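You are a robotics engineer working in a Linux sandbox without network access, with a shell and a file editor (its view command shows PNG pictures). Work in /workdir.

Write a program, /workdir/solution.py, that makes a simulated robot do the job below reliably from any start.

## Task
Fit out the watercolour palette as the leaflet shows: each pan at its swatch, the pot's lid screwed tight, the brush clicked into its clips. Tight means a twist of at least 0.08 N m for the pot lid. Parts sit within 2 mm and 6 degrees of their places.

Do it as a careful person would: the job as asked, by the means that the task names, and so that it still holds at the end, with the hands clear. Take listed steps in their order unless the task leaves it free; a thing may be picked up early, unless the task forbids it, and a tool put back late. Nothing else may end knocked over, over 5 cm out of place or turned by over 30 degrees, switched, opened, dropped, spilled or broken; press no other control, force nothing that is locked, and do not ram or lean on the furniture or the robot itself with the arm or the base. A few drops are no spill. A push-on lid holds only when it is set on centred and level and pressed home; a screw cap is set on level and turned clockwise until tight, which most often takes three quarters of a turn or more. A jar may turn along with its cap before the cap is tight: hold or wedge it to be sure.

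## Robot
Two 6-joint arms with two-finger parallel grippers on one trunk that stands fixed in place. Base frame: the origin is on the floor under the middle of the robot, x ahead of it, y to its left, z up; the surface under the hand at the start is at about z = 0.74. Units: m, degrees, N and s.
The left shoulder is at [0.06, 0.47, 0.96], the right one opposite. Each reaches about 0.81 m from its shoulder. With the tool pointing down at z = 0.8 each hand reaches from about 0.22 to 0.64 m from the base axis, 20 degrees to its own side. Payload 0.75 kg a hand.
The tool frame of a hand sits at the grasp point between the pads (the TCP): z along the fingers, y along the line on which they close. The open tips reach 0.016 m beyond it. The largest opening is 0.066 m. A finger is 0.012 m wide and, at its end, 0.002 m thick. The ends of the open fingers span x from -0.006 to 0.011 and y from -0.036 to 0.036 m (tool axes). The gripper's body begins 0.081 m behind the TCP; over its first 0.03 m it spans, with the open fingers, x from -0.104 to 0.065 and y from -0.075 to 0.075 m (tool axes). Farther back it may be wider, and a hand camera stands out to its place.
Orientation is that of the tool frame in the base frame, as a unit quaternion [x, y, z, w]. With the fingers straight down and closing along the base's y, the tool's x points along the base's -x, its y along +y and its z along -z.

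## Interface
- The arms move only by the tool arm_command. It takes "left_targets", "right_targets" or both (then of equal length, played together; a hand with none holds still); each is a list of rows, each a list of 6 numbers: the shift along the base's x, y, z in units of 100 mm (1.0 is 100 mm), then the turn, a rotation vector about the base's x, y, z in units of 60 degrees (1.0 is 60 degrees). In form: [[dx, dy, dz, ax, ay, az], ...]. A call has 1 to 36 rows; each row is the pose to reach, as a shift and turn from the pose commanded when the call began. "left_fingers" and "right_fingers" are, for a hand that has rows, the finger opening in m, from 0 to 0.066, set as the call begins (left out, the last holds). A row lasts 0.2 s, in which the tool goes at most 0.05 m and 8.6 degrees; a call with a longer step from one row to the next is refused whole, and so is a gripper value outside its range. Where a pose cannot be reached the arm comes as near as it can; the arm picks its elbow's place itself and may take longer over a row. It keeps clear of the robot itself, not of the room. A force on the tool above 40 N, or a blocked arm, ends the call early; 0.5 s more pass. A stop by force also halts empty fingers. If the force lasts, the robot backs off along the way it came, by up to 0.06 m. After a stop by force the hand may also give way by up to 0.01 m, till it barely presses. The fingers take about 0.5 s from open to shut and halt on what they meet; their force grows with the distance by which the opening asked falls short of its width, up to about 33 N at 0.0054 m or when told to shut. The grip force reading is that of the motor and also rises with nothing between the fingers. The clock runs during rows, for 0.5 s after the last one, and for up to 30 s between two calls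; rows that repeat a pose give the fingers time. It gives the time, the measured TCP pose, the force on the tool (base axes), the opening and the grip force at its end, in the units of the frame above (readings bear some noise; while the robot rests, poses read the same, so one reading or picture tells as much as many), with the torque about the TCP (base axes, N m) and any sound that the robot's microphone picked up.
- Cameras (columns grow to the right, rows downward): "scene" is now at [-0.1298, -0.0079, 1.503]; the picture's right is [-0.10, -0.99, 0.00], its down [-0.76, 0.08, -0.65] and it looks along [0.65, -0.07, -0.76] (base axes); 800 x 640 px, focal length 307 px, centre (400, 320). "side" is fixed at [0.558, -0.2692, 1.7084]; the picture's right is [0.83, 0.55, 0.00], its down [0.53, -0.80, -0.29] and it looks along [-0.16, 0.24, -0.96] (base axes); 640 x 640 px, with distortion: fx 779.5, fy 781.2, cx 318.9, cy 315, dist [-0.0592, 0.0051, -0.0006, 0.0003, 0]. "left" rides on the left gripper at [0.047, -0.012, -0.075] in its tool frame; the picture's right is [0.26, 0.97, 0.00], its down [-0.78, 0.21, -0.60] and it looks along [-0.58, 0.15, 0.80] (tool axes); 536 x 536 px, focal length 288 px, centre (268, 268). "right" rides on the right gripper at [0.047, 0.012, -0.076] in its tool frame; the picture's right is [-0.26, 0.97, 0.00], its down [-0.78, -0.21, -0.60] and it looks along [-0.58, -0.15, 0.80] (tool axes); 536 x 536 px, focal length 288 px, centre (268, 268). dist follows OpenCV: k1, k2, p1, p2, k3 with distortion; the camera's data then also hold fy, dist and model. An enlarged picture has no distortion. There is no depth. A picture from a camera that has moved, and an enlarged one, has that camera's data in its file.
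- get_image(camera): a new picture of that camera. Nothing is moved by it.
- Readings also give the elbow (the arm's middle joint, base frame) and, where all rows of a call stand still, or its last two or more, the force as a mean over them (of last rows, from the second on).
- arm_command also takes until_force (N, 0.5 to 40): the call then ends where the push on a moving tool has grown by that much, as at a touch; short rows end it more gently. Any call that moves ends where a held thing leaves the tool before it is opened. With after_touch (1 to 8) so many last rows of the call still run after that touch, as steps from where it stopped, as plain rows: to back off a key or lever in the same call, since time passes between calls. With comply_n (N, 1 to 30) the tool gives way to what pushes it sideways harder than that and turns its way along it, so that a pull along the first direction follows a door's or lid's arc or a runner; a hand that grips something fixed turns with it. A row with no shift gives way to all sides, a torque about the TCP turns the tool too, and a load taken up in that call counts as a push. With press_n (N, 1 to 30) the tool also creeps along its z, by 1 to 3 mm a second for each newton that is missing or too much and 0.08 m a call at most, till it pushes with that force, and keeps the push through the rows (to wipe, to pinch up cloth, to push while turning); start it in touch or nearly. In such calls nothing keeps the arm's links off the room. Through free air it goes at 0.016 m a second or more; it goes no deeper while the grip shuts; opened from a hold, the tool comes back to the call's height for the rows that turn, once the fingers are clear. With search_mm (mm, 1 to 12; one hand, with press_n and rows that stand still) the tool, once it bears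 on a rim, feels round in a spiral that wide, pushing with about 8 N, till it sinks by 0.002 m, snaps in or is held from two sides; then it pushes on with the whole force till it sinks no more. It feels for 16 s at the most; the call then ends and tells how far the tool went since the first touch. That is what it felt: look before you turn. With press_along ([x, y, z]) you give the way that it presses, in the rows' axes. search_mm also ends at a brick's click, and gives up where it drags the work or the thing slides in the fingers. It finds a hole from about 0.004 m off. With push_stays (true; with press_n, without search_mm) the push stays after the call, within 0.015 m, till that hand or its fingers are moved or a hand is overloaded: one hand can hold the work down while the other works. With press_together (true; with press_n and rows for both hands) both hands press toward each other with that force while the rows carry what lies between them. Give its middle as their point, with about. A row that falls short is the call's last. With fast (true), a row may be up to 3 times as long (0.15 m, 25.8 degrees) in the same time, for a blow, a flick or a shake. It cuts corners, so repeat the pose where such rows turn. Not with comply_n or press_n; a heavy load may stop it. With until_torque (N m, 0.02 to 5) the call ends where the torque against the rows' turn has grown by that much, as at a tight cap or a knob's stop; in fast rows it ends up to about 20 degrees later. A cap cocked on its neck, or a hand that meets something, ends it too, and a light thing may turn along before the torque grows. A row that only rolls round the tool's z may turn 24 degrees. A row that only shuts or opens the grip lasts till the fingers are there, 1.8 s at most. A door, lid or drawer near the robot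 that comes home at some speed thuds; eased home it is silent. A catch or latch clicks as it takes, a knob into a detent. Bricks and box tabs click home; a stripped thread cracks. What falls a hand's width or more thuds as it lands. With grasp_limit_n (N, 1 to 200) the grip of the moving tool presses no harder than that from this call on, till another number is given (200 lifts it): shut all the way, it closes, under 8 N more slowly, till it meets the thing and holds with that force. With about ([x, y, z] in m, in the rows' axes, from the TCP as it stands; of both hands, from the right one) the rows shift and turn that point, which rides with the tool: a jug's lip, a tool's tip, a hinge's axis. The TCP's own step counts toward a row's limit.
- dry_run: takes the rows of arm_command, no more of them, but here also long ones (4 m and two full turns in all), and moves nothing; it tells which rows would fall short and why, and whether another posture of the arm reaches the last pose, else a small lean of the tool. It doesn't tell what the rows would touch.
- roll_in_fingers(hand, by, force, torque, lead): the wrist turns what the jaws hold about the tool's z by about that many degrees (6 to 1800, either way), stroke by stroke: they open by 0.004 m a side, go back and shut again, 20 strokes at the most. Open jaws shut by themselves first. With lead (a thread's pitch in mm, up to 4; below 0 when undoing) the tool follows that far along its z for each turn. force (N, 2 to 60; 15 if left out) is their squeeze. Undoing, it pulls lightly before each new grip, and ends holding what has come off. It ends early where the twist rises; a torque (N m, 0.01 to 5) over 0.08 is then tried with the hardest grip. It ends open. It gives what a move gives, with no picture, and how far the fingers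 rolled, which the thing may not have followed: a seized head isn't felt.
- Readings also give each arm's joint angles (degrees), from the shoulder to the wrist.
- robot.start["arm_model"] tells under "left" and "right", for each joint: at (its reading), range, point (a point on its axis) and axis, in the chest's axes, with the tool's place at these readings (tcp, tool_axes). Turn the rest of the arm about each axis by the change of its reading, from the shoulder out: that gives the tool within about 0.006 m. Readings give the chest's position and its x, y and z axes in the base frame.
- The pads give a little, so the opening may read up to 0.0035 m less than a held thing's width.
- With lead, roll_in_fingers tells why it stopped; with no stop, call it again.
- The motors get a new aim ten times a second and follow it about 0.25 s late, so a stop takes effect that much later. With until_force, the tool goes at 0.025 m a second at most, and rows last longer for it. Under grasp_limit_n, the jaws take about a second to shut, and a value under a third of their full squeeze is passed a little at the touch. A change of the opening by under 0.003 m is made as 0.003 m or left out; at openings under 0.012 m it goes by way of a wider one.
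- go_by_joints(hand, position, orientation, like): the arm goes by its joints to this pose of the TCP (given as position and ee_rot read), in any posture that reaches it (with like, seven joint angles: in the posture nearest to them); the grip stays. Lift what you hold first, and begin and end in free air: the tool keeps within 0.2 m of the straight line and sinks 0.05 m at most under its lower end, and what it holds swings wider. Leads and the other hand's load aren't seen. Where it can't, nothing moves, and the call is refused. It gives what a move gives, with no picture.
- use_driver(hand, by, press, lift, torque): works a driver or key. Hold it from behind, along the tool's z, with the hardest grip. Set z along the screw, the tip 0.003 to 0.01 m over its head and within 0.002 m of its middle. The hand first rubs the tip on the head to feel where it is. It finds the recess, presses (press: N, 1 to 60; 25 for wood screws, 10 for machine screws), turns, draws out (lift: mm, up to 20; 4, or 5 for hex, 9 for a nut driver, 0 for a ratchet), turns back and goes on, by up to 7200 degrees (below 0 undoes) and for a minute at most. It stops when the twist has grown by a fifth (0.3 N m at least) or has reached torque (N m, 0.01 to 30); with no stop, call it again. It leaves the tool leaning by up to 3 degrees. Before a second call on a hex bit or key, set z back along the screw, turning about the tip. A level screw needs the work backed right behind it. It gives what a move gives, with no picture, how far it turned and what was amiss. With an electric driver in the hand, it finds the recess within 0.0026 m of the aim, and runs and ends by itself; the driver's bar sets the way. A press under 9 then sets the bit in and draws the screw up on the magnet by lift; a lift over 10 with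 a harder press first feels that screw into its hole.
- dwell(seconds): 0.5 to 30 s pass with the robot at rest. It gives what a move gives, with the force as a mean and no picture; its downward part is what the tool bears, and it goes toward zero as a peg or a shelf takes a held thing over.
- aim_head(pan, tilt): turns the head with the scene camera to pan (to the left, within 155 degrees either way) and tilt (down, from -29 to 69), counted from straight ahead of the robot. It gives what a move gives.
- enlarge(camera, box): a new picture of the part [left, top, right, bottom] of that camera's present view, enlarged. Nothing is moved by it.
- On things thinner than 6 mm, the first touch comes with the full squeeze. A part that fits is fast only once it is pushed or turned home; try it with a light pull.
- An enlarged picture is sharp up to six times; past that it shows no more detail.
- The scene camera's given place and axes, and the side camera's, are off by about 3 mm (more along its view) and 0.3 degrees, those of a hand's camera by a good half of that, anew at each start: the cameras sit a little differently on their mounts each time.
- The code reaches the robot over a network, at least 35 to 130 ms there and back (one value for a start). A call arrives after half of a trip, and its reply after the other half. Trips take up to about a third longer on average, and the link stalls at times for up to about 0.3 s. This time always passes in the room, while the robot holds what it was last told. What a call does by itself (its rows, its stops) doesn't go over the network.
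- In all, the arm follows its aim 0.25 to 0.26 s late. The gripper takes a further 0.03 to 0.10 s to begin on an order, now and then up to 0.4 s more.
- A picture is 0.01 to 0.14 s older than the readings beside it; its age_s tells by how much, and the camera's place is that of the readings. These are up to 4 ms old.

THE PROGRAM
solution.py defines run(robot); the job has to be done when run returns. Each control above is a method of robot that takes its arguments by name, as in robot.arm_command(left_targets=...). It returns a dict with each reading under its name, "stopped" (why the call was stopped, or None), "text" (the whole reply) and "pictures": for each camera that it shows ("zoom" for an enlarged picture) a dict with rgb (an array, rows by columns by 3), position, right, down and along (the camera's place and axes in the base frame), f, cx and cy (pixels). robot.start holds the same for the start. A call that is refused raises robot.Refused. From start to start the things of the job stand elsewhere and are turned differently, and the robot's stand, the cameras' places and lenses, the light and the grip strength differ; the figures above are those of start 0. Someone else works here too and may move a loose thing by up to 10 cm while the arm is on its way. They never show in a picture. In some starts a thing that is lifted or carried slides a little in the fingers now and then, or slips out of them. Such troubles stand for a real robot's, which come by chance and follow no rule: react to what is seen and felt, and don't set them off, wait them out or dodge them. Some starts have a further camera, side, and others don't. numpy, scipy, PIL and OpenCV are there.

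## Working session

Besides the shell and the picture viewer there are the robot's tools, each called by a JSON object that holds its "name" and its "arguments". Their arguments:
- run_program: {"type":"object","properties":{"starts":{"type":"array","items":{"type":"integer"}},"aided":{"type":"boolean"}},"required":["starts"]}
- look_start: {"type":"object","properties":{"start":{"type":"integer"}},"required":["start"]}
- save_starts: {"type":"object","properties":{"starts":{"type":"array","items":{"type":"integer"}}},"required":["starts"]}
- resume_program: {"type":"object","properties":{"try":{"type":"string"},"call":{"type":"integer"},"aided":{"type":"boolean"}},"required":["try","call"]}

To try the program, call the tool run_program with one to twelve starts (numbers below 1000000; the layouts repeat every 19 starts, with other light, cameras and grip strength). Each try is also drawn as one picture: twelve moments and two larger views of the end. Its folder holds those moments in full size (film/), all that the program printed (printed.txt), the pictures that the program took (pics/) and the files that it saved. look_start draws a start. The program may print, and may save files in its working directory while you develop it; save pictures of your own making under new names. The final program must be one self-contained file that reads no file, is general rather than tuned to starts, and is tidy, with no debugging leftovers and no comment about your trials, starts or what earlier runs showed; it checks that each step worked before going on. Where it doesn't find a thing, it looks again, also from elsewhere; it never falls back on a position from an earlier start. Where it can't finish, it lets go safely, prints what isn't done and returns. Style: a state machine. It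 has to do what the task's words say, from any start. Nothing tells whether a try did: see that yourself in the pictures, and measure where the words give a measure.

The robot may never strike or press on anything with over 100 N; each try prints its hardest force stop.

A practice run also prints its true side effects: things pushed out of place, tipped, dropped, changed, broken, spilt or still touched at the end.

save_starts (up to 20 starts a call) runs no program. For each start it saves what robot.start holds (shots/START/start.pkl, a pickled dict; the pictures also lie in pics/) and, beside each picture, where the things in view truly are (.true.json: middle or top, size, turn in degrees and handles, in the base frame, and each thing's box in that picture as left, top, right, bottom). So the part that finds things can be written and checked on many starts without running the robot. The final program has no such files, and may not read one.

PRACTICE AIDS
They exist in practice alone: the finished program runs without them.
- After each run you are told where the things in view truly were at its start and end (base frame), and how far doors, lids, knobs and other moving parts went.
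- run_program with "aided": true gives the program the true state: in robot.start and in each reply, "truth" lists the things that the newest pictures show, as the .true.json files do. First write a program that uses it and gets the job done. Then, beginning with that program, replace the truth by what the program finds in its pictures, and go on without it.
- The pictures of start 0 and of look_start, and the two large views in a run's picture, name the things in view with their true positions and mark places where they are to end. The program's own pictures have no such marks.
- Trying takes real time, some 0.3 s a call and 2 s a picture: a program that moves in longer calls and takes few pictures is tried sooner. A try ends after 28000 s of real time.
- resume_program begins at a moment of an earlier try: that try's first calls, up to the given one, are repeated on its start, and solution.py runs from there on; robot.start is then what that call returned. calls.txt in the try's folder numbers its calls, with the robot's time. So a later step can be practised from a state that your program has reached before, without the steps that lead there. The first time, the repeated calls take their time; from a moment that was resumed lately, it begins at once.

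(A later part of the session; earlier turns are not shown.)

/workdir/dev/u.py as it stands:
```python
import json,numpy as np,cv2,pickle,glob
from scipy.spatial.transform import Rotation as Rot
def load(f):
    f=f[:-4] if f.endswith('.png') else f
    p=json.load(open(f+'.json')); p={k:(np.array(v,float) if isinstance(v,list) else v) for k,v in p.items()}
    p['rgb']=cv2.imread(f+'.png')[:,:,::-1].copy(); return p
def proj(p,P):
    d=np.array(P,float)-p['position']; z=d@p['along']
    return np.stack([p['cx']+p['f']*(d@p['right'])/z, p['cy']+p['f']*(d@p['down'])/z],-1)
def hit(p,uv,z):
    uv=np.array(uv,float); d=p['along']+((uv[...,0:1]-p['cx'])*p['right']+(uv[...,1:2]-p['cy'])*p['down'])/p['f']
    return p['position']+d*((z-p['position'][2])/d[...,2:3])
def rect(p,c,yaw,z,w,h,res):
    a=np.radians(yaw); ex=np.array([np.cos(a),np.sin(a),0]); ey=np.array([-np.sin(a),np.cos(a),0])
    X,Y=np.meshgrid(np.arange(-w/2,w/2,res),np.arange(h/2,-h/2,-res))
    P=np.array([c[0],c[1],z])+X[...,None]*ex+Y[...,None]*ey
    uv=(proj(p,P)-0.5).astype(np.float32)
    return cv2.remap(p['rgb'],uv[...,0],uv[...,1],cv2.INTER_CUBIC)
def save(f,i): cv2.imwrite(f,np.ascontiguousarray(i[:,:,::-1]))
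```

```bash
cd /workdir; cat dev/cal.py; cat dev/g2.py; cat lay.py; python3 lay.py | head -80
```

```text
from u import *
from scipy.optimize import least_squares
from scipy.ndimage import gaussian_filter1d
def rv(v): return Rot.from_rotvec(v).as_matrix()
def T_(R,p):
    T=np.eye(4);T[:3,:3]=R;T[:3,3]=p;return T
def camT(p): return T_(Rot.from_matrix(np.stack([p['right'],p['down'],p['along']],1)).as_matrix(),p['position'])
def pj(p,T,P):
    Q=P@T[:3,:3].T+T[:3,3]; return Q[:,:2]/Q[:,2:]*p['f']+[p['cx'],p['cy']],Q[:,2]
def seg(a,b,n,m=0.12):
    t=np.linspace(m,1-m,n)[:,None];a=np.array(a,float);b=np.array(b,float)
    return a+(b-a)*t,np.tile((b-a)/np.linalg.norm(b-a),(n,1))
def measure(p,T,P,D,S,r):
    """S: +1 brighter on the left of the direction D (seen from the camera), -1 darker, 0 any"""
    uv,z=pj(p,T,P);u2,_=pj(p,T,P+D*1e-4);t=u2-uv;t/=np.linalg.norm(t,axis=1)[:,None];n=np.stack([t[:,1],-t[:,0]],1)
    s=np.arange(-r-2,r+2.01,.5)
    if 'f32' not in p:p['f32']=p['rgb'].astype(np.float32)
    pr=0
    for o in(-1,0,1):
        X=(uv[:,None]+n[:,None]*s[None,:,None]+t[:,None]*o-.5).astype(np.float32)
        pr=pr+cv2.remap(p['f32'],X[...,0],X[...,1],cv2.INTER_LINEAR)/3
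    g=gaussian_filter1d(pr,1.5,axis=1,order=1)*2
    m=np.linalg.norm(g,axis=2)*np.where((S[:,None]==0)|(np.sign(g.sum(2))==S[:,None]),1,0)
    w=m*np.exp(-.5*(s/r/1.0)**2);w[:,:4]=0;w[:,-4:]=0
    w[:,1:-1]*=(m[:,1:-1]>=m[:,2:])&(m[:,1:-1]>=m[:,:-2])
    k=np.clip(w.argmax(1),1,len(s)-2);i=np.arange(len(k));a,b,c=m[i,k-1],m[i,k],m[i,k+1]
    d=s[k]+.5*np.clip(.5*(a-c)/np.minimum(a-2*b+c,-1e-6),-1,1)
    H,W=p['rgb'].shape[:2]
    ok=(z>0.02)&(uv[:,0]>r+2)&(uv[:,0]<W-r-2)&(uv[:,1]>r+2)&(uv[:,1]<H-r-2)&(w[i,k]>8)
    return uv+n*d[:,None],n,ok
def upd(T,x): return T@T_(rv(x[:3]),x[3:])
def draw(p,T,P,sc=2,ok=None):
    i=cv2.resize(p['rgb'],None,fx=sc,fy=sc,interpolation=cv2.INTER_CUBIC);uv,z=pj(p,T,P)
    for k,((u,v),zz) in enumerate(zip(uv,z)):
        if zz>0 and abs(u)<2000 and abs(v)<2000:cv2.circle(i,(int(u*sc*16-8),int(v*sc*16-8)),18,(0,255,0) if ok is None or ok[k] else (255,0,255),-1,cv2.LINE_AA,4)
    return i
from cal import *
np.set_printoptions(precision=2,suppress=True,linewidth=200)
par=dict(cx0=-114.5,cx1=114.5,cy0=24,cy1=104.3,cz=0.2,sw=11.5,sx=0,sp=28,sy=28.8,pw=12.4,py0=-20.4,py1=16.4,pd=3.5,dx0=-101,dx1=1,dy0=-75,dy1=-33,dd=3.5,ox=75,oy=-58,orad=21.3,step=-82,low=3.5,h=10,y1=110,y0=-110)
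def model(q,cam):
    E=[]
    def add(a,b,n,s,name): P,D=seg(a,b,n);E.append((P/1000,D,np.full(n,s),[name]*n))
    def poly(pts,ns,s,name,wall=None):
        for k in range(len(pts)):
            a,b=np.array(pts[k],float),np.array(pts[(k+1)%len(pts)],float)
            if wall is not None:
                d=b-a;nn=np.array([-d[1],d[0],0]);nn/=np.linalg.norm(nn);v=cam*1000-(a+b)/2
                if nn@v/np.linalg.norm(v)<.15:continue
                add(a-[0,0,wall],b-[0,0,wall],ns[k%len(ns)],1,name+'floor')
            add(a,b,ns[k%len(ns)],s,name)
    def rect(x0,x1,y0,y1,z):return[(x0,y0,z),(x1,y0,z),(x1,y1,z),(x0,y1,z)]
    poly(rect(q['cx0'],q['cx1'],q['cy0'],q['cy1'],q['cz']),[60,25],1,'card')
    for k in range(8):
        x=(k-3.5)*q['sp']+q['sx'];r=rect(x-q['sw'],x+q['sw'],q['sy'],60,q['cz'])
        add(r[3],r[0],10,-1,'sw');add(r[0],r[1],8,-1,'sw');add(r[1],r[2],10,-1,'sw')
        x=(k-3.5)*28;poly(rect(x-q['pw'],x+q['pw'],q['py0'],q['py1'],0),[8,10],-1,'pan',q['pd'])
    poly(rect(q['dx0'],q['dx1'],q['dy0'],q['dy1'],0),[25,12],-1,'dish',q['dd'])
    R=q['orad']/np.cos(np.pi/12)
    poly([(q['ox']+R*np.cos(a),q['oy']+R*np.sin(a),0) for a in np.arange(12)*np.pi/6],[4],-1,'pot',q['dd'])
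    add((120,q['step'],0),(120,q['y1'],0),30,0,'out');add((-120,q['step'],0),(-120,q['y1'],0),30,0,'out');add((-120,q['y1'],0),(120,q['y1'],0),30,0,'out')
    l=-q['low']
    add((-120,q['y0'],l),(120,q['y0'],l),30,0,'low');add((120,q['y0'],l),(120,q['step'],l),8,0,'low');add((-120,q['y0'],l),(-120,q['step'],l),8,0,'low')
    if cam[1]<-.11:
        add((-120,q['step'],0),(120,q['step'],0),30,1,'step');add((-120,q['step'],l),(120,q['step'],l),30,-1,'stepf');add((-120,q['y0'],-q['h']),(120,q['y0'],-q['h']),30,1,'foot')
    return [np.concatenate([e[i] for e in E]) for i in range(4)]
def fit(p,T,rs):
    cam=np.linalg.inv(T)[:3,3];P,D,S,N=model(par,cam)
    for r in rs:
        keep=np.isin(N,['card','sw','out']) if r>3 else np.ones(len(N),bool)
        m,n,ok=measure(p,T,P,D,S,r);ok&=keep
        f=lambda x:((pj(p,upd(T,x),P[ok])[0]-m[ok])*n[ok]).sum(1)
        x=least_squares(f,np.zeros(6),loss='cauchy',f_scale=r/5,x_scale=.01).x;res=f(x);T=upd(T,x)
    return T,ok,res
if __name__=='__main__':
    ps=[load('../runs/002_start0/pics/'+f) for f in('011_zoom','008_zoom')]+[load('../runs/003_start0/pics/'+f) for f in('003_right','006_right','008_right','010_right','013_right','017_right','020_right','138_right')]
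    Ts=[];ims=[]
    for k,p in enumerate(ps):
        W=T_(rv([0,0,-np.pi/2]),[.425,-.052,.750]) if k<7 else T_(rv([0,0,np.radians(-91)]),[.427,-.044,.750])
        T0=np.linalg.inv(camT(p))@W;best=None
        rng=np.random.default_rng(0)
        for t in range(1 if k<2 else 25):
            Tc=T_(rv(rng.normal(0,.03,3)*(t>0)),rng.normal(0,.004,3)*(t>0))@T0
            T,ok,res=fit(p,Tc,[16,12,8,5,3,2]);sc=(abs(res)<.7).sum()
            if best is None or sc>best[0]:best=(sc,T,ok,res)
        sc,T,ok,res=best;Ts.append(T)
        true=W@np.linalg.inv(T);E=true@np.linalg.inv(camT(p))
        print(k,sc,ok.sum(),np.median(abs(res)),'cam dp',(true[:3,3]-p['position'])*1000,'drot',np.degrees(Rot.from_matrix(E[:3,:3]).as_rotvec()))
    pickle.dump((ps,Ts),open('g2.pkl','wb'))
    from mont import mont
    mont([draw(p,T,model(par,np.linalg.inv(T)[:3,3])[0],1)[:,:,::-1].copy() for p,T in zip(ps,Ts)][2:],'../v/a.png',4,440)
import json,pickle,glob,numpy as np
for s in range(19):
    d=pickle.load(open(f'shots/{s}/start.pkl','rb'))
    print('==',s,list(d['pictures']),d['left_position'],d['right_position'],d['head pan, tilt'],d['chest position'],d['pictures']['scene']['position'],d['pictures']['scene']['f'],d['pictures']['scene']['rgb'].shape,d['pictures']['left']['f'],d['pictures']['left']['rgb'].shape, d['arm_model']['left']['point'][1])
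    th={}
    for f in glob.glob(f'shots/{s}/pics/*.true.json'):
        for t in json.load(open(f))['things']:
            th[(t['name'],tuple(t['centre']))]=t
    for k in sorted(th):
        t=th[k]; print('   ',t['name'],t['centre'],t['size'],t['yaw'],t['tilt'])
== 0 ['scene', 'right', 'left', 'side'] [0.3291, 0.1273, 1.0026] [0.3752, -0.1807, 1.001] [-5.9, 49.4] [0.0001, 0.0, 0.9599] [-0.1298 -0.0079  1.503 ] 306.7 (640, 800, 3) 287.7 (536, 536, 3) [0.06, 0.47, 0.0]
    brush rest [0.24, -0.187, 0.746] [0.09, 0.022, 0.013] -101.0 0
    mixing dish [0.52, -0.226, 0.748] [0.1, 0.04, 0.016] 1.0 0
    mould rib [0.282, 0.355, 0.747] [0.008, 0.137, 0.014] -90.0 0
    mould rib [0.282, 0.4, 0.747] [0.008, 0.137, 0.014] -90.0 0
    paint pan [0.24, 0.167, 0.747] [0.024, 0.036, 0.014] -173.0 0
    paint pan [0.281, 0.253, 0.747] [0.024, 0.036, 0.014] -100.0 0
    paint pan [0.324, 0.186, 0.747] [0.024, 0.036, 0.014] 129.0 0
    paint pan [0.382, 0.134, 0.747] [0.024, 0.036, 0.014] -66.0 0
    paint pan [0.427, 0.194, 0.747] [0.024, 0.036, 0.014] -132.0 0
    paint pan [0.452, 0.117, 0.747] [0.024, 0.036, 0.014] 52.0 0
    paint pan [0.503, 0.217, 0.747] [0.024, 0.036, 0.014] -152.0 0
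    paint pan [0.515, 0.13, 0.747] [0.024, 0.036, 0.014] 42.0 0
    pot lid [0.31, -0.332, 0.746] [0.043, 0.043, 0.013] 164.0 0
    travel brush [0.239, -0.191, 0.752] [0.168, 0.009, 0.009] -101.0 5
    water pot [0.397, -0.234, 0.759] [0.041, 0.041, 0.039] -22.0 0
    watercolour palette [0.425, -0.052, 0.748] [0.24, 0.22, 0.017] -90.0 0
== 1 ['scene', 'right', 'left', 'side'] [0.3424, 0.0832, 1.0375] [0.3487, -0.23, 1.0684] [6.9, 60.8] [-0.0002, -0.0001, 0.9601] [-0.1418  0.008   1.4886] 362.1 (640, 800, 3) 287.7 (536, 536, 3) [0.06, 0.47, 0.0]
    brush rest [0.298, -0.289, 0.746] [0.09, 0.022, 0.013] -80.0 0
    mixing dish [0.521, -0.304, 0.748] [0.1, 0.04, 0.016] 51.0 0
    mould rib [0.282, 0.355, 0.747] [0.008, 0.137, 0.014] -90.0 0
    mould rib [0.282, 0.4, 0.747] [0.008, 0.137, 0.014] -90.0 0
    paint pan [0.218, 0.003, 0.747] [0.024, 0.036, 0.014] -108.0 0
    paint pan [0.222, 0.286, 0.747] [0.024, 0.036, 0.014] -81.0 0
    paint pan [0.32, 0.21, 0.747] [0.024, 0.036, 0.014] -88.0 0
    paint pan [0.412, 0.193, 0.747] [0.024, 0.036, 0.014] -73.0 0
    paint pan [0.414, 0.126, 0.747] [0.024, 0.036, 0.014] 151.0 0
    paint pan [0.484, 0.201, 0.747] [0.024, 0.036, 0.014] -176.0 0
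    paint pan [0.502, 0.138, 0.747] [0.024, 0.036, 0.014] 81.0 0
    paint pan [0.563, 0.162, 0.747] [0.024, 0.036, 0.014] -163.0 0
    pot lid [0.405, -0.308, 0.746] [0.043, 0.043, 0.013] 126.0 0
    travel brush [0.299, -0.293, 0.752] [0.168, 0.009, 0.009] -80.0 5
    water pot [0.375, -0.219, 0.759] [0.041, 0.041, 0.039] -59.0 0
    watercolour palette [0.433, -0.043, 0.748] [0.24, 0.22, 0.017] -95.0 0
== 2 ['scene', 'right', 'left', 'side'] [0.3334, 0.1151, 0.9933] [0.3648, -0.203, 1.039] [4.7, 45.8] [-0.0, -0.0, 0.9599] [-0.1266  0.0066  1.5079] 368.8 (640, 800, 3) 287.7 (536, 536, 3) [0.06, 0.47, 0.0]
    brush rest [0.268, -0.139, 0.746] [0.09, 0.022, 0.013] -77.0 0
    mixing dish [0.549, -0.346, 0.748] [0.1, 0.04, 0.016] 15.0 0
    mould rib [0.282, 0.355, 0.747] [0.008, 0.137, 0.014] -90.0 0
    mould rib [0.282, 0.4, 0.747] [0.008, 0.137, 0.014] -90.0 0
    paint pan [0.241, 0.087, 0.747] [0.024, 0.036, 0.014] 2.0 0
    paint pan [0.296, 0.136, 0.747] [0.024, 0.036, 0.014] -78.0 0
    paint pan [0.301, 0.23, 0.747] [0.024, 0.036, 0.014] 86.0 0
    paint pan [0.35, 0.28, 0.747] [0.024, 0.036, 0.014] 170.0 0
    paint pan [0.415, 0.199, 0.747] [0.024, 0.036, 0.014] 132.0 0
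    paint pan [0.473, 0.144, 0.747] [0.024, 0.036, 0.014] 116.0 0
    paint pan [0.482, 0.237, 0.747] [0.024, 0.036, 0.014] -26.0 0
    paint pan [0.578, 0.167, 0.747] [0.024, 0.036, 0.014] -164.0 0
    pot lid [0.343, -0.316, 0.746] [0.043, 0.043, 0.013] 96.0 0
    travel brush [0.268, -0.143, 0.752] [0.168, 0.009, 0.009] -77.0 5
    water pot [0.437, -0.245, 0.759] [0.041, 0.041, 0.039] -172.0 0
    watercolour palette [0.481, -0.067, 0.748] [0.24, 0.22, 0.017] -91.0 0
== 3 ['scene', 'right', 'left', 'side'] [0.3495, 0.0404, 0.9889] [0.3368, -0.2953, 0.9851] [-0.3, 56.0] [-0.0, -0.0, 0.96] [-1.3600e-01 -4.0000e-04  1.4944e+00] 315.2 (640, 800, 3) 287.7 (536, 536, 3) [0.06, 0.47, 0.0]
    brush rest [0.245, -0.28, 0.746] [0.09, 0.022, 0.013] -92.0 0
    mixing dish [0.51, -0.376, 0.748] [0.1, 0.04, 0.016] -36.0 0
    mould rib [0.282, 0.305, 0.747] [0.008, 0.137, 0.014] -90.0 0
    mould rib [0.282, 0.35, 0.747] [0.008, 0.137, 0.014] -90.0 0
    paint pan [0.233, 0.148, 0.747] [0.024, 0.036, 0.014] -156.0 0
    paint pan [0.259, 0.038, 0.747] [0.024, 0.036, 0.014] 96.0 0
    paint pan [0.301, 0.199, 0.747] [0.024, 0.036, 0.014] 98.0 0
    paint pan [0.384, 0.109, 0.747] [0.024, 0.036, 0.014] 33.0 0
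    paint pan [0.456, 0.126, 0.747] [0.024, 0.036, 0.014] 3.0 0
    paint pan [0.469, 0.069, 0.747] [0.024, 0.036, 0.014] -13.0 0
    paint pan [0.531, 0.063, 0.747] [0.024, 0.036, 0.014] 93.0 0
    paint pan [0.539, 0.137, 0.747] [0.024, 0.036, 0.014] -89.0 0
    pot lid [0.331, -0.279, 0.746] [0.043, 0.043, 0.013] -45.0 0
    travel brush [0.244, -0.284, 0.752] [0.168, 0.009, 0.009] -92.0 5
    water pot [0.413, -0.305, 0.759] [0.041, 0.041, 0.039] -158.0 0
    watercolour palette [0.447, -0.09, 0.748] [0.24, 0.22, 0.017] -90.0 0
== 4 ['scene', 'right', 'left', 'side'] [0.2863, 0.0349, 1.0461] [0.3714, -0.3408, 1.0477] [-13.3, 50.9] [-0.0001, 0.0, 0.96] [-0.1329 -0.0175  1.5009] 414.9 (640, 800, 3) 287.7 (536, 536, 3) [0.06, 0.47, 0.0]
    brush rest [0.224, -0.36, 0.746] [0.09, 0.022, 0.013] -101.0 0
    mixing dish [0.486, -0.342, 0.748] [0.1, 0.04, 0.016] -134.0 0
    mould rib [0.282, 0.255, 0.747] [0.008, 0.137, 0.014] -90.0 0
    mould rib [0.282, 0.3, 0.747] [0.008, 0.137, 0.014] -90.0 0
    paint pan [0.224, 0.128, 0.747] [0.024, 0.036, 0.014] -3.0 0
    paint pan [0.282, -0.027, 0.747] [0.024, 0.036, 0.014] -176.0 0
    paint pan [0.306, 0.129, 0.747] [0.024, 0.036, 0.014] 126.0 0
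    paint pan [0.347, 0.056, 0.747] [0.024, 0.036, 0.014] -45.0 0
    paint pan [0.418, 0.016, 0.747] [0.024, 0.036, 0.014] -85.0 0
    paint pan [0.433, 0.087, 0.747] [0.024, 0.036, 0.014] -175.0 0
    paint pan [0.493, 0.089, 0.747] [0.024, 0.036, 0.014] 85.0 0Traceback (most recent call last):
  File "/workdir/lay.py", line 10, in <module>
    t=th[k]; print('   ',t['name'],t['centre'],t['size'],t['yaw'],t['tilt'])
             ~~~~~^^^^^^^^^^^^^^^^^^^^^^^^^^^^^^^^^^^^^^^^^^^^^^^^^^^^^^^^^^
BrokenPipeError: [Errno 32] Broken pipe
```

```bash
cd /workdir; cat dev/e3.py; cat dev/mont.py; python3 lay.py > /tmp/lay.txt; grep -E "==|palette|brush |pot|dish" /tmp/lay.txt | cut -c1-100 | grep -v rest | awk '{print}' | sed -n 1,120p
```

```text
def proj(p,P):
    d=np.array(P,float)-p['position']; z=d@p['along']
    return np.stack([p['cx']+p['f']*(d@p['right'])/z, p['cy']+p['f']*(d@p['down'])/z],-1)
def run(robot):
    b=Bot(robot)
    try:
        b.move('right',[0.3,-0.47,1.0],DOWN)
        p=robot.start['pictures']['scene']
        P=np.array([0.3,0.0,1.05]);v=P-p['position'];v/=np.linalg.norm(v)
        z=np.array([0,-1.,0]);z-=v*(z@v);z/=np.linalg.norm(z)
        for x in (v,np.cross(v,z)*np.sign(np.cross(v,z)[2])*-1):
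            R=np.stack([x,np.cross(z,x),z],1)
            r=b.move('left',P,R,hold=2,fing=0.04);print(r['stopped'],r['left_position'],r['left_joint angles'])
            u,w=proj(p,P-z*0.05)
            b.call('enlarge',camera='scene',box=[int(u-70),int(w-65),int(u+70),int(w+65)])
            u,w=proj(p,P-z*0.01)
            b.call('enlarge',camera='scene',box=[int(u-30),int(w-24),int(u+30),int(w+24)])
        b.move('left',[0.3,0.3,1.05],DOWN)
        h='right'
        def look(c,yaw,tilt,dist,half):
            R=Rz(yaw)@DOWN@Ry(tilt);c=np.array(c)
            b.move(h,b.cmd[h][0]*[1,1,0]+[0,0,.88])
            b.move(h,(c-R[:,2]*dist)*[1,1,0]+[0,0,.88],R)
            b.move(h,c-R[:,2]*dist,R,hold=1)
            q=b.call('get_image',camera=h)['pictures'][h];u,w=proj(q,c)
            b.call('enlarge',camera=h,box=[int(u-half),max(0,int(w-half)),int(u+half),max(0,int(w-half))+2*half])
        look([.33,-.097,.757],90,-25,.04,60)
        look([.397,-.234,.77],90,-25,.05,75)
        look([.31,-.332,.75],90,-25,.04,75)
        look([.52,-.226,.755],0,0,.05,130)
        look([.239,-.191,.755],90,-10,.05,130)
        b.move(h,b.cmd[h][0]*[1,1,0]+[0,0,.9])
        b.move(h,[0.3,-0.47,1.0],DOWN)
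        h='left'
        look([.324,.186,.752],-51,-10,.04,60)
    finally: b.save()
import sys,cv2,numpy as np,glob
def mont(files,out,cols=4,size=None,label=True):
    ims=[]
    for f in files:
        i=cv2.imread(f) if isinstance(f,str) else f
        if size: i=cv2.resize(i,(size,int(size*i.shape[0]/i.shape[1])),interpolation=cv2.INTER_AREA)
        if label and isinstance(f,str): cv2.putText(i,f.split('/')[-1][:-4],(4,16),0,0.55,(255,255,0),2)
        ims.append(i)
    H=max(i.shape[0] for i in ims);W=max(i.shape[1] for i in ims)
    rows=-(-len(ims)//cols); M=np.zeros((rows*H,cols*W,3),np.uint8)
    for k,i in enumerate(ims): M[k//cols*H:k//cols*H+i.shape[0],k%cols*W:k%cols*W+i.shape[1]]=i
    cv2.imwrite(out,M)
if __name__=='__main__':
    mont(sys.argv[4:],sys.argv[1],int(sys.argv[2]),int(sys.argv[3]))
== 0 ['scene', 'right', 'left', 'side'] [0.3291, 0.1273, 1.0026] [0.3752, -0.1807, 1.001] [-5.9, 49.
    mixing dish [0.52, -0.226, 0.748] [0.1, 0.04, 0.016] 1.0 0
    pot lid [0.31, -0.332, 0.746] [0.043, 0.043, 0.013] 164.0 0
    travel brush [0.239, -0.191, 0.752] [0.168, 0.009, 0.009] -101.0 5
    water pot [0.397, -0.234, 0.759] [0.041, 0.041, 0.039] -22.0 0
    watercolour palette [0.425, -0.052, 0.748] [0.24, 0.22, 0.017] -90.0 0
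== 1 ['scene', 'right', 'left', 'side'] [0.3424, 0.0832, 1.0375] [0.3487, -0.23, 1.0684] [6.9, 60.8]
    mixing dish [0.521, -0.304, 0.748] [0.1, 0.04, 0.016] 51.0 0
    pot lid [0.405, -0.308, 0.746] [0.043, 0.043, 0.013] 126.0 0
    travel brush [0.299, -0.293, 0.752] [0.168, 0.009, 0.009] -80.0 5
    water pot [0.375, -0.219, 0.759] [0.041, 0.041, 0.039] -59.0 0
    watercolour palette [0.433, -0.043, 0.748] [0.24, 0.22, 0.017] -95.0 0
== 2 ['scene', 'right', 'left', 'side'] [0.3334, 0.1151, 0.9933] [0.3648, -0.203, 1.039] [4.7, 45.8]
    mixing dish [0.549, -0.346, 0.748] [0.1, 0.04, 0.016] 15.0 0
    pot lid [0.343, -0.316, 0.746] [0.043, 0.043, 0.013] 96.0 0
    travel brush [0.268, -0.143, 0.752] [0.168, 0.009, 0.009] -77.0 5
    water pot [0.437, -0.245, 0.759] [0.041, 0.041, 0.039] -172.0 0
    watercolour palette [0.481, -0.067, 0.748] [0.24, 0.22, 0.017] -91.0 0
== 3 ['scene', 'right', 'left', 'side'] [0.3495, 0.0404, 0.9889] [0.3368, -0.2953, 0.9851] [-0.3, 56
    mixing dish [0.51, -0.376, 0.748] [0.1, 0.04, 0.016] -36.0 0
    pot lid [0.331, -0.279, 0.746] [0.043, 0.043, 0.013] -45.0 0
    travel brush [0.244, -0.284, 0.752] [0.168, 0.009, 0.009] -92.0 5
    water pot [0.413, -0.305, 0.759] [0.041, 0.041, 0.039] -158.0 0
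    watercolour palette [0.447, -0.09, 0.748] [0.24, 0.22, 0.017] -90.0 0
== 4 ['scene', 'right', 'left', 'side'] [0.2863, 0.0349, 1.0461] [0.3714, -0.3408, 1.0477] [-13.3, 5
    mixing dish [0.486, -0.342, 0.748] [0.1, 0.04, 0.016] -134.0 0
    pot lid [0.285, -0.304, 0.746] [0.043, 0.043, 0.013] 100.0 0
    travel brush [0.223, -0.364, 0.752] [0.168, 0.009, 0.009] -101.0 5
    water pot [0.357, -0.329, 0.759] [0.041, 0.041, 0.039] -43.0 0
    watercolour palette [0.477, -0.146, 0.748] [0.24, 0.22, 0.017] -86.0 0
== 5 ['scene', 'right', 'left', 'side'] [0.2772, 0.0816, 1.0622] [0.3157, -0.1576, 1.0494] [-3.5, 51
    mixing dish [0.563, -0.328, 0.748] [0.1, 0.04, 0.016] -119.0 0
    pot lid [0.281, -0.359, 0.746] [0.043, 0.043, 0.013] 13.0 0
    travel brush [0.252, -0.177, 0.752] [0.168, 0.009, 0.009] -115.0 5
    water pot [0.384, -0.296, 0.759] [0.041, 0.041, 0.039] -77.0 0
    watercolour palette [0.44, -0.095, 0.748] [0.24, 0.22, 0.017] -100.0 0
== 6 ['scene', 'right', 'left', 'side'] [0.3437, 0.0761, 0.9888] [0.3197, -0.1496, 1.0352] [-11.0, 5
    mixing dish [0.507, -0.243, 0.748] [0.1, 0.04, 0.016] -178.0 0
    pot lid [0.364, -0.289, 0.746] [0.043, 0.043, 0.013] 94.0 0
    travel brush [0.241, -0.277, 0.752] [0.168, 0.009, 0.009] -105.0 5
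    water pot [0.24, -0.117, 0.759] [0.041, 0.041, 0.039] 161.0 0
    watercolour palette [0.424, -0.055, 0.748] [0.24, 0.22, 0.017] -91.0 0
== 7 ['scene', 'right', 'left', 'side'] [0.3889, 0.1486, 0.9494] [0.412, -0.2294, 0.9739] [8.2, 65.3
    mixing dish [0.515, -0.26, 0.748] [0.1, 0.04, 0.016] 42.0 0
    palette leaflet [0.711, 0.049, 0.873] [0.42, 0.193, 0.265] -86.0 0
    pot lid [0.388, -0.22, 0.746] [0.043, 0.043, 0.013] 150.0 0
    travel brush [0.263, -0.24, 0.752] [0.168, 0.009, 0.009] -79.0 5
    water pot [0.223, -0.101, 0.759] [0.041, 0.041, 0.039] 33.0 0
    watercolour palette [0.44, -0.011, 0.748] [0.24, 0.22, 0.017] -95.0 0
== 8 ['scene', 'right', 'left', 'side'] [0.2879, 0.0099, 1.0402] [0.3753, -0.4014, 0.9992] [-19.8, 5
    mixing dish [0.459, -0.4, 0.748] [0.1, 0.04, 0.016] 52.0 0
    pot lid [0.314, -0.437, 0.746] [0.043, 0.043, 0.013] 21.0 0
    travel brush [0.246, -0.298, 0.752] [0.168, 0.009, 0.009] -119.0 5
    water pot [0.341, -0.348, 0.759] [0.041, 0.041, 0.039] -122.0 0
    watercolour palette [0.452, -0.154, 0.748] [0.24, 0.22, 0.017] 93.0 0
== 9 ['scene', 'right', 'left', 'side'] [0.3896, 0.1468, 0.9494] [0.3604, -0.2107, 1.0175] [7.2, 56.
    mixing dish [0.517, -0.285, 0.748] [0.1, 0.04, 0.016] -122.0 0
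    pot lid [0.399, -0.325, 0.746] [0.043, 0.043, 0.013] 170.0 0
    travel brush [0.232, -0.211, 0.752] [0.168, 0.009, 0.009] -81.0 5
    water pot [0.407, -0.231, 0.759] [0.041, 0.041, 0.039] -73.0 0
    watercolour palette [0.42, -0.05, 0.748] [0.24, 0.22, 0.017] -90.0 0
== 10 ['scene', 'right', 'left', 'side'] [0.3482, 0.053, 1.0093] [0.4434, -0.2842, 0.9928] [-2.2, 48
    mixing dish [0.462, -0.356, 0.748] [0.1, 0.04, 0.016] -83.0 0
    palette leaflet [0.72, -0.127, 0.873] [0.42, 0.193, 0.265] -93.0 0
    pot lid [0.367, -0.376, 0.746] [0.043, 0.043, 0.013] 53.0 0
    travel brush [0.278, -0.324, 0.752] [0.168, 0.009, 0.009] -103.0 5
    water pot [0.356, -0.308, 0.759] [0.041, 0.041, 0.039] -89.0 0
    watercolour palette [0.451, -0.096, 0.748] [0.24, 0.22, 0.017] -81.0 0
== 11 ['scene', 'right', 'left', 'side'] [0.287, -0.0072, 0.9484] [0.3869, -0.4026, 1.0728] [-21.2, 
    mixing dish [0.445, -0.398, 0.748] [0.1, 0.04, 0.016] 24.0 0
    pot lid [0.294, -0.372, 0.746] [0.043, 0.043, 0.013] 171.0 0
    travel brush [0.233, -0.328, 0.752] [0.168, 0.009, 0.009] -93.0 5
    water pot [0.283, -0.219, 0.759] [0.041, 0.041, 0.039] 173.0 0
    watercolour palette [0.467, -0.179, 0.748] [0.24, 0.22, 0.017] 3.0 0
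== 12 ['scene', 'right', 'left', 'side'] [0.3334, 0.1145, 0.9921] [0.4058, -0.2582, 1.0501] [3.1, 57
    mixing dish [0.456, -0.215, 0.748] [0.1, 0.04, 0.016] 13.0 0
    pot lid [0.322, -0.347, 0.746] [0.043, 0.043, 0.013] -3.0 0
    travel brush [0.231, -0.272, 0.752] [0.168, 0.009, 0.009] -90.0 5
    water pot [0.357, -0.278, 0.759] [0.041, 0.041, 0.039] -82.0 0
    watercolour palette [0.379, -0.041, 0.748] [0.24, 0.22, 0.017] -91.0 0
== 13 ['scene', 'right', 'left', 'side'] [0.331, 0.1213, 0.9833] [0.366, -0.1997, 0.9722] [4.8, 58.4
    mixing dish [0.501, -0.324, 0.748] [0.1, 0.04, 0.016] -6.0 0
    pot lid [0.302, -0.327, 0.746] [0.043, 0.043, 0.013] 42.0 0
    travel brush [0.26, -0.192, 0.752] [0.168, 0.009, 0.009] -55.0 5
    water pot [0.412, -0.253, 0.759] [0.041, 0.041, 0.039] 12.0 0
    watercolour palette [0.473, -0.082, 0.748] [0.24, 0.22, 0.017] -87.0 0
== 14 ['scene', 'right', 'left', 'side'] [0.3437, 0.0768, 1.013] [0.3596, -0.211, 1.0331] [0.2, 54.9
    mixing dish [0.521, -0.299, 0.748] [0.1, 0.04, 0.016] -55.0 0
    palette leaflet [0.712, -0.126, 0.873] [0.42, 0.193, 0.265] -100.0 0
    pot lid [0.332, -0.242, 0.746] [0.043, 0.043, 0.013] 103.0 0
    travel brush [0.256, -0.281, 0.752] [0.168, 0.009, 0.009] -108.0 5
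    water pot [0.402, -0.252, 0.759] [0.041, 0.041, 0.039] -106.0 0
    watercolour palette [0.426, -0.06, 0.748] [0.24, 0.22, 0.017] -95.0 0
== 15 ['scene', 'right', 'left', 'side'] [0.3391, 0.0955, 0.9734] [0.4261, -0.3081, 1.0397] [4.0, 50
    mixing dish [0.46, -0.382, 0.748] [0.1, 0.04, 0.016] -24.0 0
    pot lid [0.331, -0.375, 0.746] [0.043, 0.043, 0.013] 83.0 0
    travel brush [0.247, -0.269, 0.752] [0.168, 0.009, 0.009] -116.0 5
    water pot [0.388, -0.287, 0.759] [0.041, 0.041, 0.039] -91.0 0
    watercolour palette [0.439, -0.094, 0.748] [0.24, 0.22, 0.017] -87.0 0
== 16 ['scene', 'right', 'left', 'side'] [0.3441, 0.0716, 0.9766] [0.3723, -0.2745, 1.0794] [-3.9, 4
    mixing dish [0.508, -0.3, 0.748] [0.1, 0.04, 0.016] 117.0 0
    pot lid [0.419, -0.273, 0.746] [0.043, 0.043, 0.013] -62.0 0
    travel brush [0.237, -0.287, 0.752] [0.168, 0.009, 0.009] -112.0 5
    water pot [0.355, -0.213, 0.759] [0.041, 0.041, 0.039] -4.0 0
    watercolour palette [0.46, -0.062, 0.748] [0.24, 0.22, 0.017] -179.0 0
== 17 ['scene', 'right', 'left', 'side'] [0.3373, 0.1044, 1.0252] [0.3061, -0.1766, 1.0685] [-8.8, 5
    mixing dish [0.532, -0.313, 0.748] [0.1, 0.04, 0.016] -90.0 0
    pot lid [0.408, -0.299, 0.746] [0.043, 0.043, 0.013] 14.0 0
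    travel brush [0.229, -0.237, 0.752] [0.168, 0.009, 0.009] -78.0 5
    water pot [0.326, -0.251, 0.759] [0.041, 0.041, 0.039] 40.0 0
    watercolour palette [0.419, -0.047, 0.748] [0.24, 0.22, 0.017] -91.0 0
== 18 ['scene', 'right', 'left', 'side'] [0.3505, 0.0316, 0.9831] [0.4037, -0.2875, 1.0073] [-25.1, 
    mixing dish [0.528, -0.37, 0.748] [0.1, 0.04, 0.016] -88.0 0
    pot lid [0.448, -0.438, 0.746] [0.043, 0.043, 0.013] -149.0 0
    travel brush [0.315, -0.353, 0.752] [0.168, 0.009, 0.009] -69.0 5
    water pot [0.457, -0.3, 0.759] [0.041, 0.041, 0.039] -81.0 0
    watercolour palette [0.469, -0.124, 0.748] [0.24, 0.22, 0.017] -90.0 0
```

View /workdir/runs/002_start0/pics/007_zoom.png

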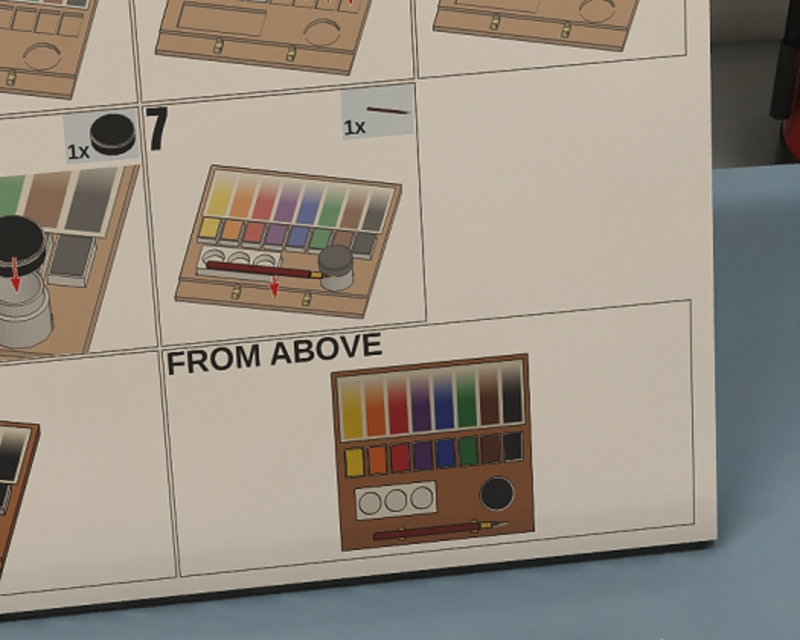

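View /workdir/runs/002_start0/pics/011_zoom.png

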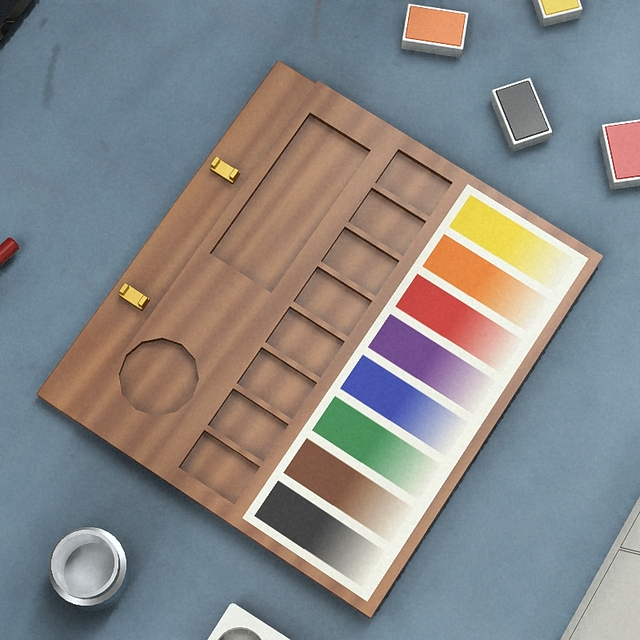

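View /workdir/start0/pics/000_side.png

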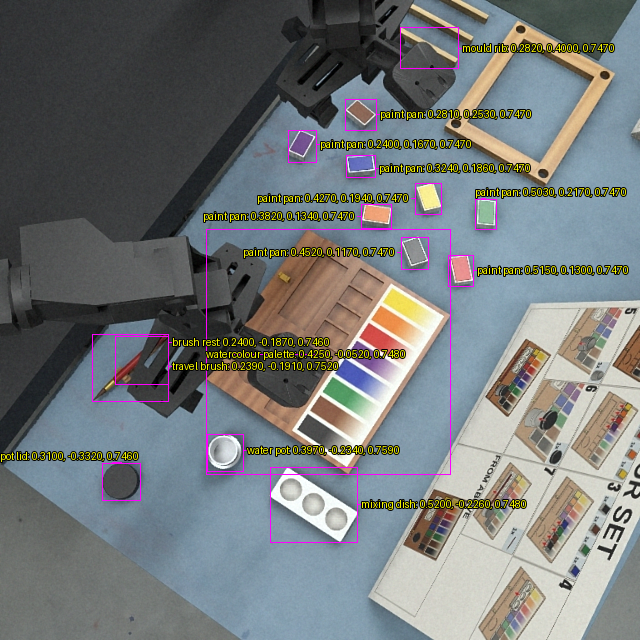

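```bash
cd /workdir; cat shots/0/pics/*side*.true.json | head -c 2500; ls shots/0/pics runs/005_start1 runs/005_start1/pics; cat dev/e2.py
```

```text
{"time_s": 0.0, "things": [{"name": "watercolour palette", "centre": [0.425, -0.052, 0.748], "size": [0.24, 0.22, 0.017], "yaw": -90.0, "tilt": 0, "foot_top_z": [0.74, 0.757], "box": [206, 229, 450, 474]}, {"name": "paint pan", "centre": [0.427, 0.194, 0.747], "size": [0.024, 0.036, 0.014], "yaw": -132.0, "tilt": 0, "foot_top_z": [0.74, 0.754], "box": [415, 183, 441, 214]}, {"name": "paint pan", "centre": [0.382, 0.134, 0.747], "size": [0.024, 0.036, 0.014], "yaw": -66.0, "tilt": 0, "foot_top_z": [0.74, 0.754], "box": [361, 204, 391, 228]}, {"name": "paint pan", "centre": [0.515, 0.13, 0.747], "size": [0.024, 0.036, 0.014], "yaw": 42.0, "tilt": 0, "foot_top_z": [0.74, 0.754], "box": [448, 255, 473, 286]}, {"name": "paint pan", "centre": [0.24, 0.167, 0.747], "size": [0.024, 0.036, 0.014], "yaw": -173.0, "tilt": 0, "foot_top_z": [0.74, 0.754], "box": [288, 130, 316, 162]}, {"name": "paint pan", "centre": [0.324, 0.186, 0.747], "size": [0.024, 0.036, 0.014], "yaw": 129.0, "tilt": 0, "foot_top_z": [0.74, 0.754], "box": [346, 155, 375, 177]}, {"name": "paint pan", "centre": [0.503, 0.217, 0.747], "size": [0.024, 0.036, 0.014], "yaw": -152.0, "tilt": 0, "foot_top_z": [0.74, 0.754], "box": [475, 199, 496, 229]}, {"name": "paint pan", "centre": [0.281, 0.253, 0.747], "size": [0.024, 0.036, 0.014], "yaw": -100.0, "tilt": 0, "foot_top_z": [0.74, 0.754], "box": [345, 99, 376, 130]}, {"name": "paint pan", "centre": [0.452, 0.117, 0.747], "size": [0.024, 0.036, 0.014], "yaw": 52.0, "tilt": 0, "foot_top_z": [0.74, 0.754], "box": [401, 237, 428, 269]}, {"name": "mixing dish", "centre": [0.52, -0.226, 0.748], "size": [0.1, 0.04, 0.016],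 "yaw": 1.0, "tilt": 0, "foot_top_z": [0.74, 0.756], "box": [270, 467, 357, 542]}, {"name": "water pot", "centre": [0.397, -0.234, 0.759], "size": [0.041, 0.041, 0.039], "yaw": -22.0, "tilt": 0, "foot_top_z": [0.74, 0.779], "box": [207, 434, 243, 471]}, {"name": "pot lid", "centre": [0.31, -0.332, 0.746], "size": [0.043, 0.043, 0.013], "yaw": 164.0, "tilt": 0, "foot_top_z": [0.74, 0.753], "box": [102, 463, 140, 500]}, {"name": "travel brush", "centre": [0.239, -0.191, 0.752], "size": [0.168, 0.009, 0.009], "yaw": -101.0, "tilt": 5, "foot_top_z": [0.748, 0.757], "box": [92, 334, 168, 401]}, {"name": "brush rest", "centre": [0.24, -0.187, 0.746], "size": [0.09, 0.022, 0.013], "yaw": -101.0, "tilt": 0, "foot_top_z": [0.74, 0.753], "box": [115, 336, 168, 384]}, {"name": "mould rib", "centre": [0.282, 0.355, 0.747], "size": [0.008, 0.137, 0.014runs/005_start1:
calls.txt
film
film.png
log.pkl
pics
printed.txt
solution.py

runs/005_start1/pics:
000_left.json
000_left.png
000_right.json
000_right.png
000_scene.json
000_scene.png
000_side.json
000_side.png
005_scene.json
005_scene.png
006_zoom.json
006_zoom.png
007_zoom.json
007_zoom.png
009_left.json
009_left.png
012_left.json
012_left.png
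014_left.json
014_left.png
017_left.json
017_left.png
021_left.json
021_left.png
027_right.json
027_right.png
029_right.json
029_right.png
031_right.json
031_right.png
034_right.json
034_right.png
038_right.json
038_right.png
043_right.json
043_right.png
048_right.json
048_right.png
053_right.json
053_right.png

shots/0/pics:
000_left.json
000_left.png
000_left.true.json
000_right.json
000_right.png
000_right.true.json
000_scene.json
000_scene.png
000_scene.true.json
000_side.json
000_side.png
000_side.true.json
def proj(p,P):
    d=np.array(P,float)-p['position']; z=d@p['along']
    return np.stack([p['cx']+p['f']*(d@p['right'])/z, p['cy']+p['f']*(d@p['down'])/z],-1)
def run(robot):
    b=Bot(robot)
    try:
        tr={}
        for t in robot.start['truth']: tr.setdefault(t['name'],[]).append(t)
        b.move('left',[0.3,0.47,1.0],DOWN); b.move('right',[0.3,-0.47,1.0],DOWN)
        r=b.call('aim_head',pan=-4,tilt=55)
        print(r['text'][-100:],list(r['pictures']))
        p=r['pictures'].get('scene') or b.call('get_image',camera='scene')['pictures']['scene']
        uv=proj(p,[[x,y,.75] for x in(.19,.68) for y in(-.5,.38)])
        lo,hi=uv.min(0),uv.max(0); w=int((hi[0]-lo[0])/2/5+1)*5; h=w*4//5; v=int((lo[1]+hi[1]-h)/2); print(lo,hi,w,h)
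        for k in range(2): b.call('enlarge',camera='scene',box=[int(lo[0])+k*w,v,int(lo[0])+(k+1)*w,v+h])
        c=np.array(tr['watercolour palette'][0]['centre'])
        for hd,sg in(('left',1),('right',-1)):
            for p,yaw,t in [([0.26,sg*0.15,0.95],-sg*90,0),([0.36,c[1]*.5+sg*0.12,0.92],-sg*45,0),([0.40,c[1]*.3+sg*0.09,0.83],-sg*90,-20),([0.32,c[1]*.3+sg*0.05,0.84],0,0)]:
                r=b.move(hd,p,Rz(yaw)@DOWN@Ry(t),hold=1)
                b.call('get_image',camera=hd)
            if hd=='left':
                t=min(tr['paint pan'],key=lambda t:np.hypot(t['centre'][0]-.35,t['centre'][1]-.2))
                L=[(t,(t['yaw']+90)%180-90)]
            else: L=[(tr[n][0],(tr[n][0]['yaw']+90+off)%180-90-off) for n,off in(('water pot',0),('pot lid',0),('mixing dish',0),('travel brush',0))]
            for t,yaw in L:
                b.move(hd,b.cmd[hd][0]*[1,1,0]+[0,0,.86])
                b.move(hd,[*t['centre'][:2],.86],Rz(yaw)@DOWN)
                b.move(hd,[*t['centre'][:2],t['foot_top_z'][1]+.05],hold=1)
                b.call('get_image',camera=hd)
            b.move(hd,b.cmd[hd][0]*[1,1,0]+[0,0,.95])
            b.move(hd,[0.3,sg*0.47,1.0],DOWN)
    finally: b.save()
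```

```bash
cd /workdir; python3 dev/mont.py v/a.png 5 380 runs/005_start1/pics/0{09,12,14,17,21}_left.png runs/005_start4/pics/0[2-5]?_right.png runs/005_start16/pics/0[2-5]?_right.png | head; python3 dev/mont.py v/b.png 4 480 runs/005_start{1,4,7,16}/pics/00[67]_zoom.png runs/004_start{8,11}/pics/00[67]_zoom.png
```

```text
(no output)
```

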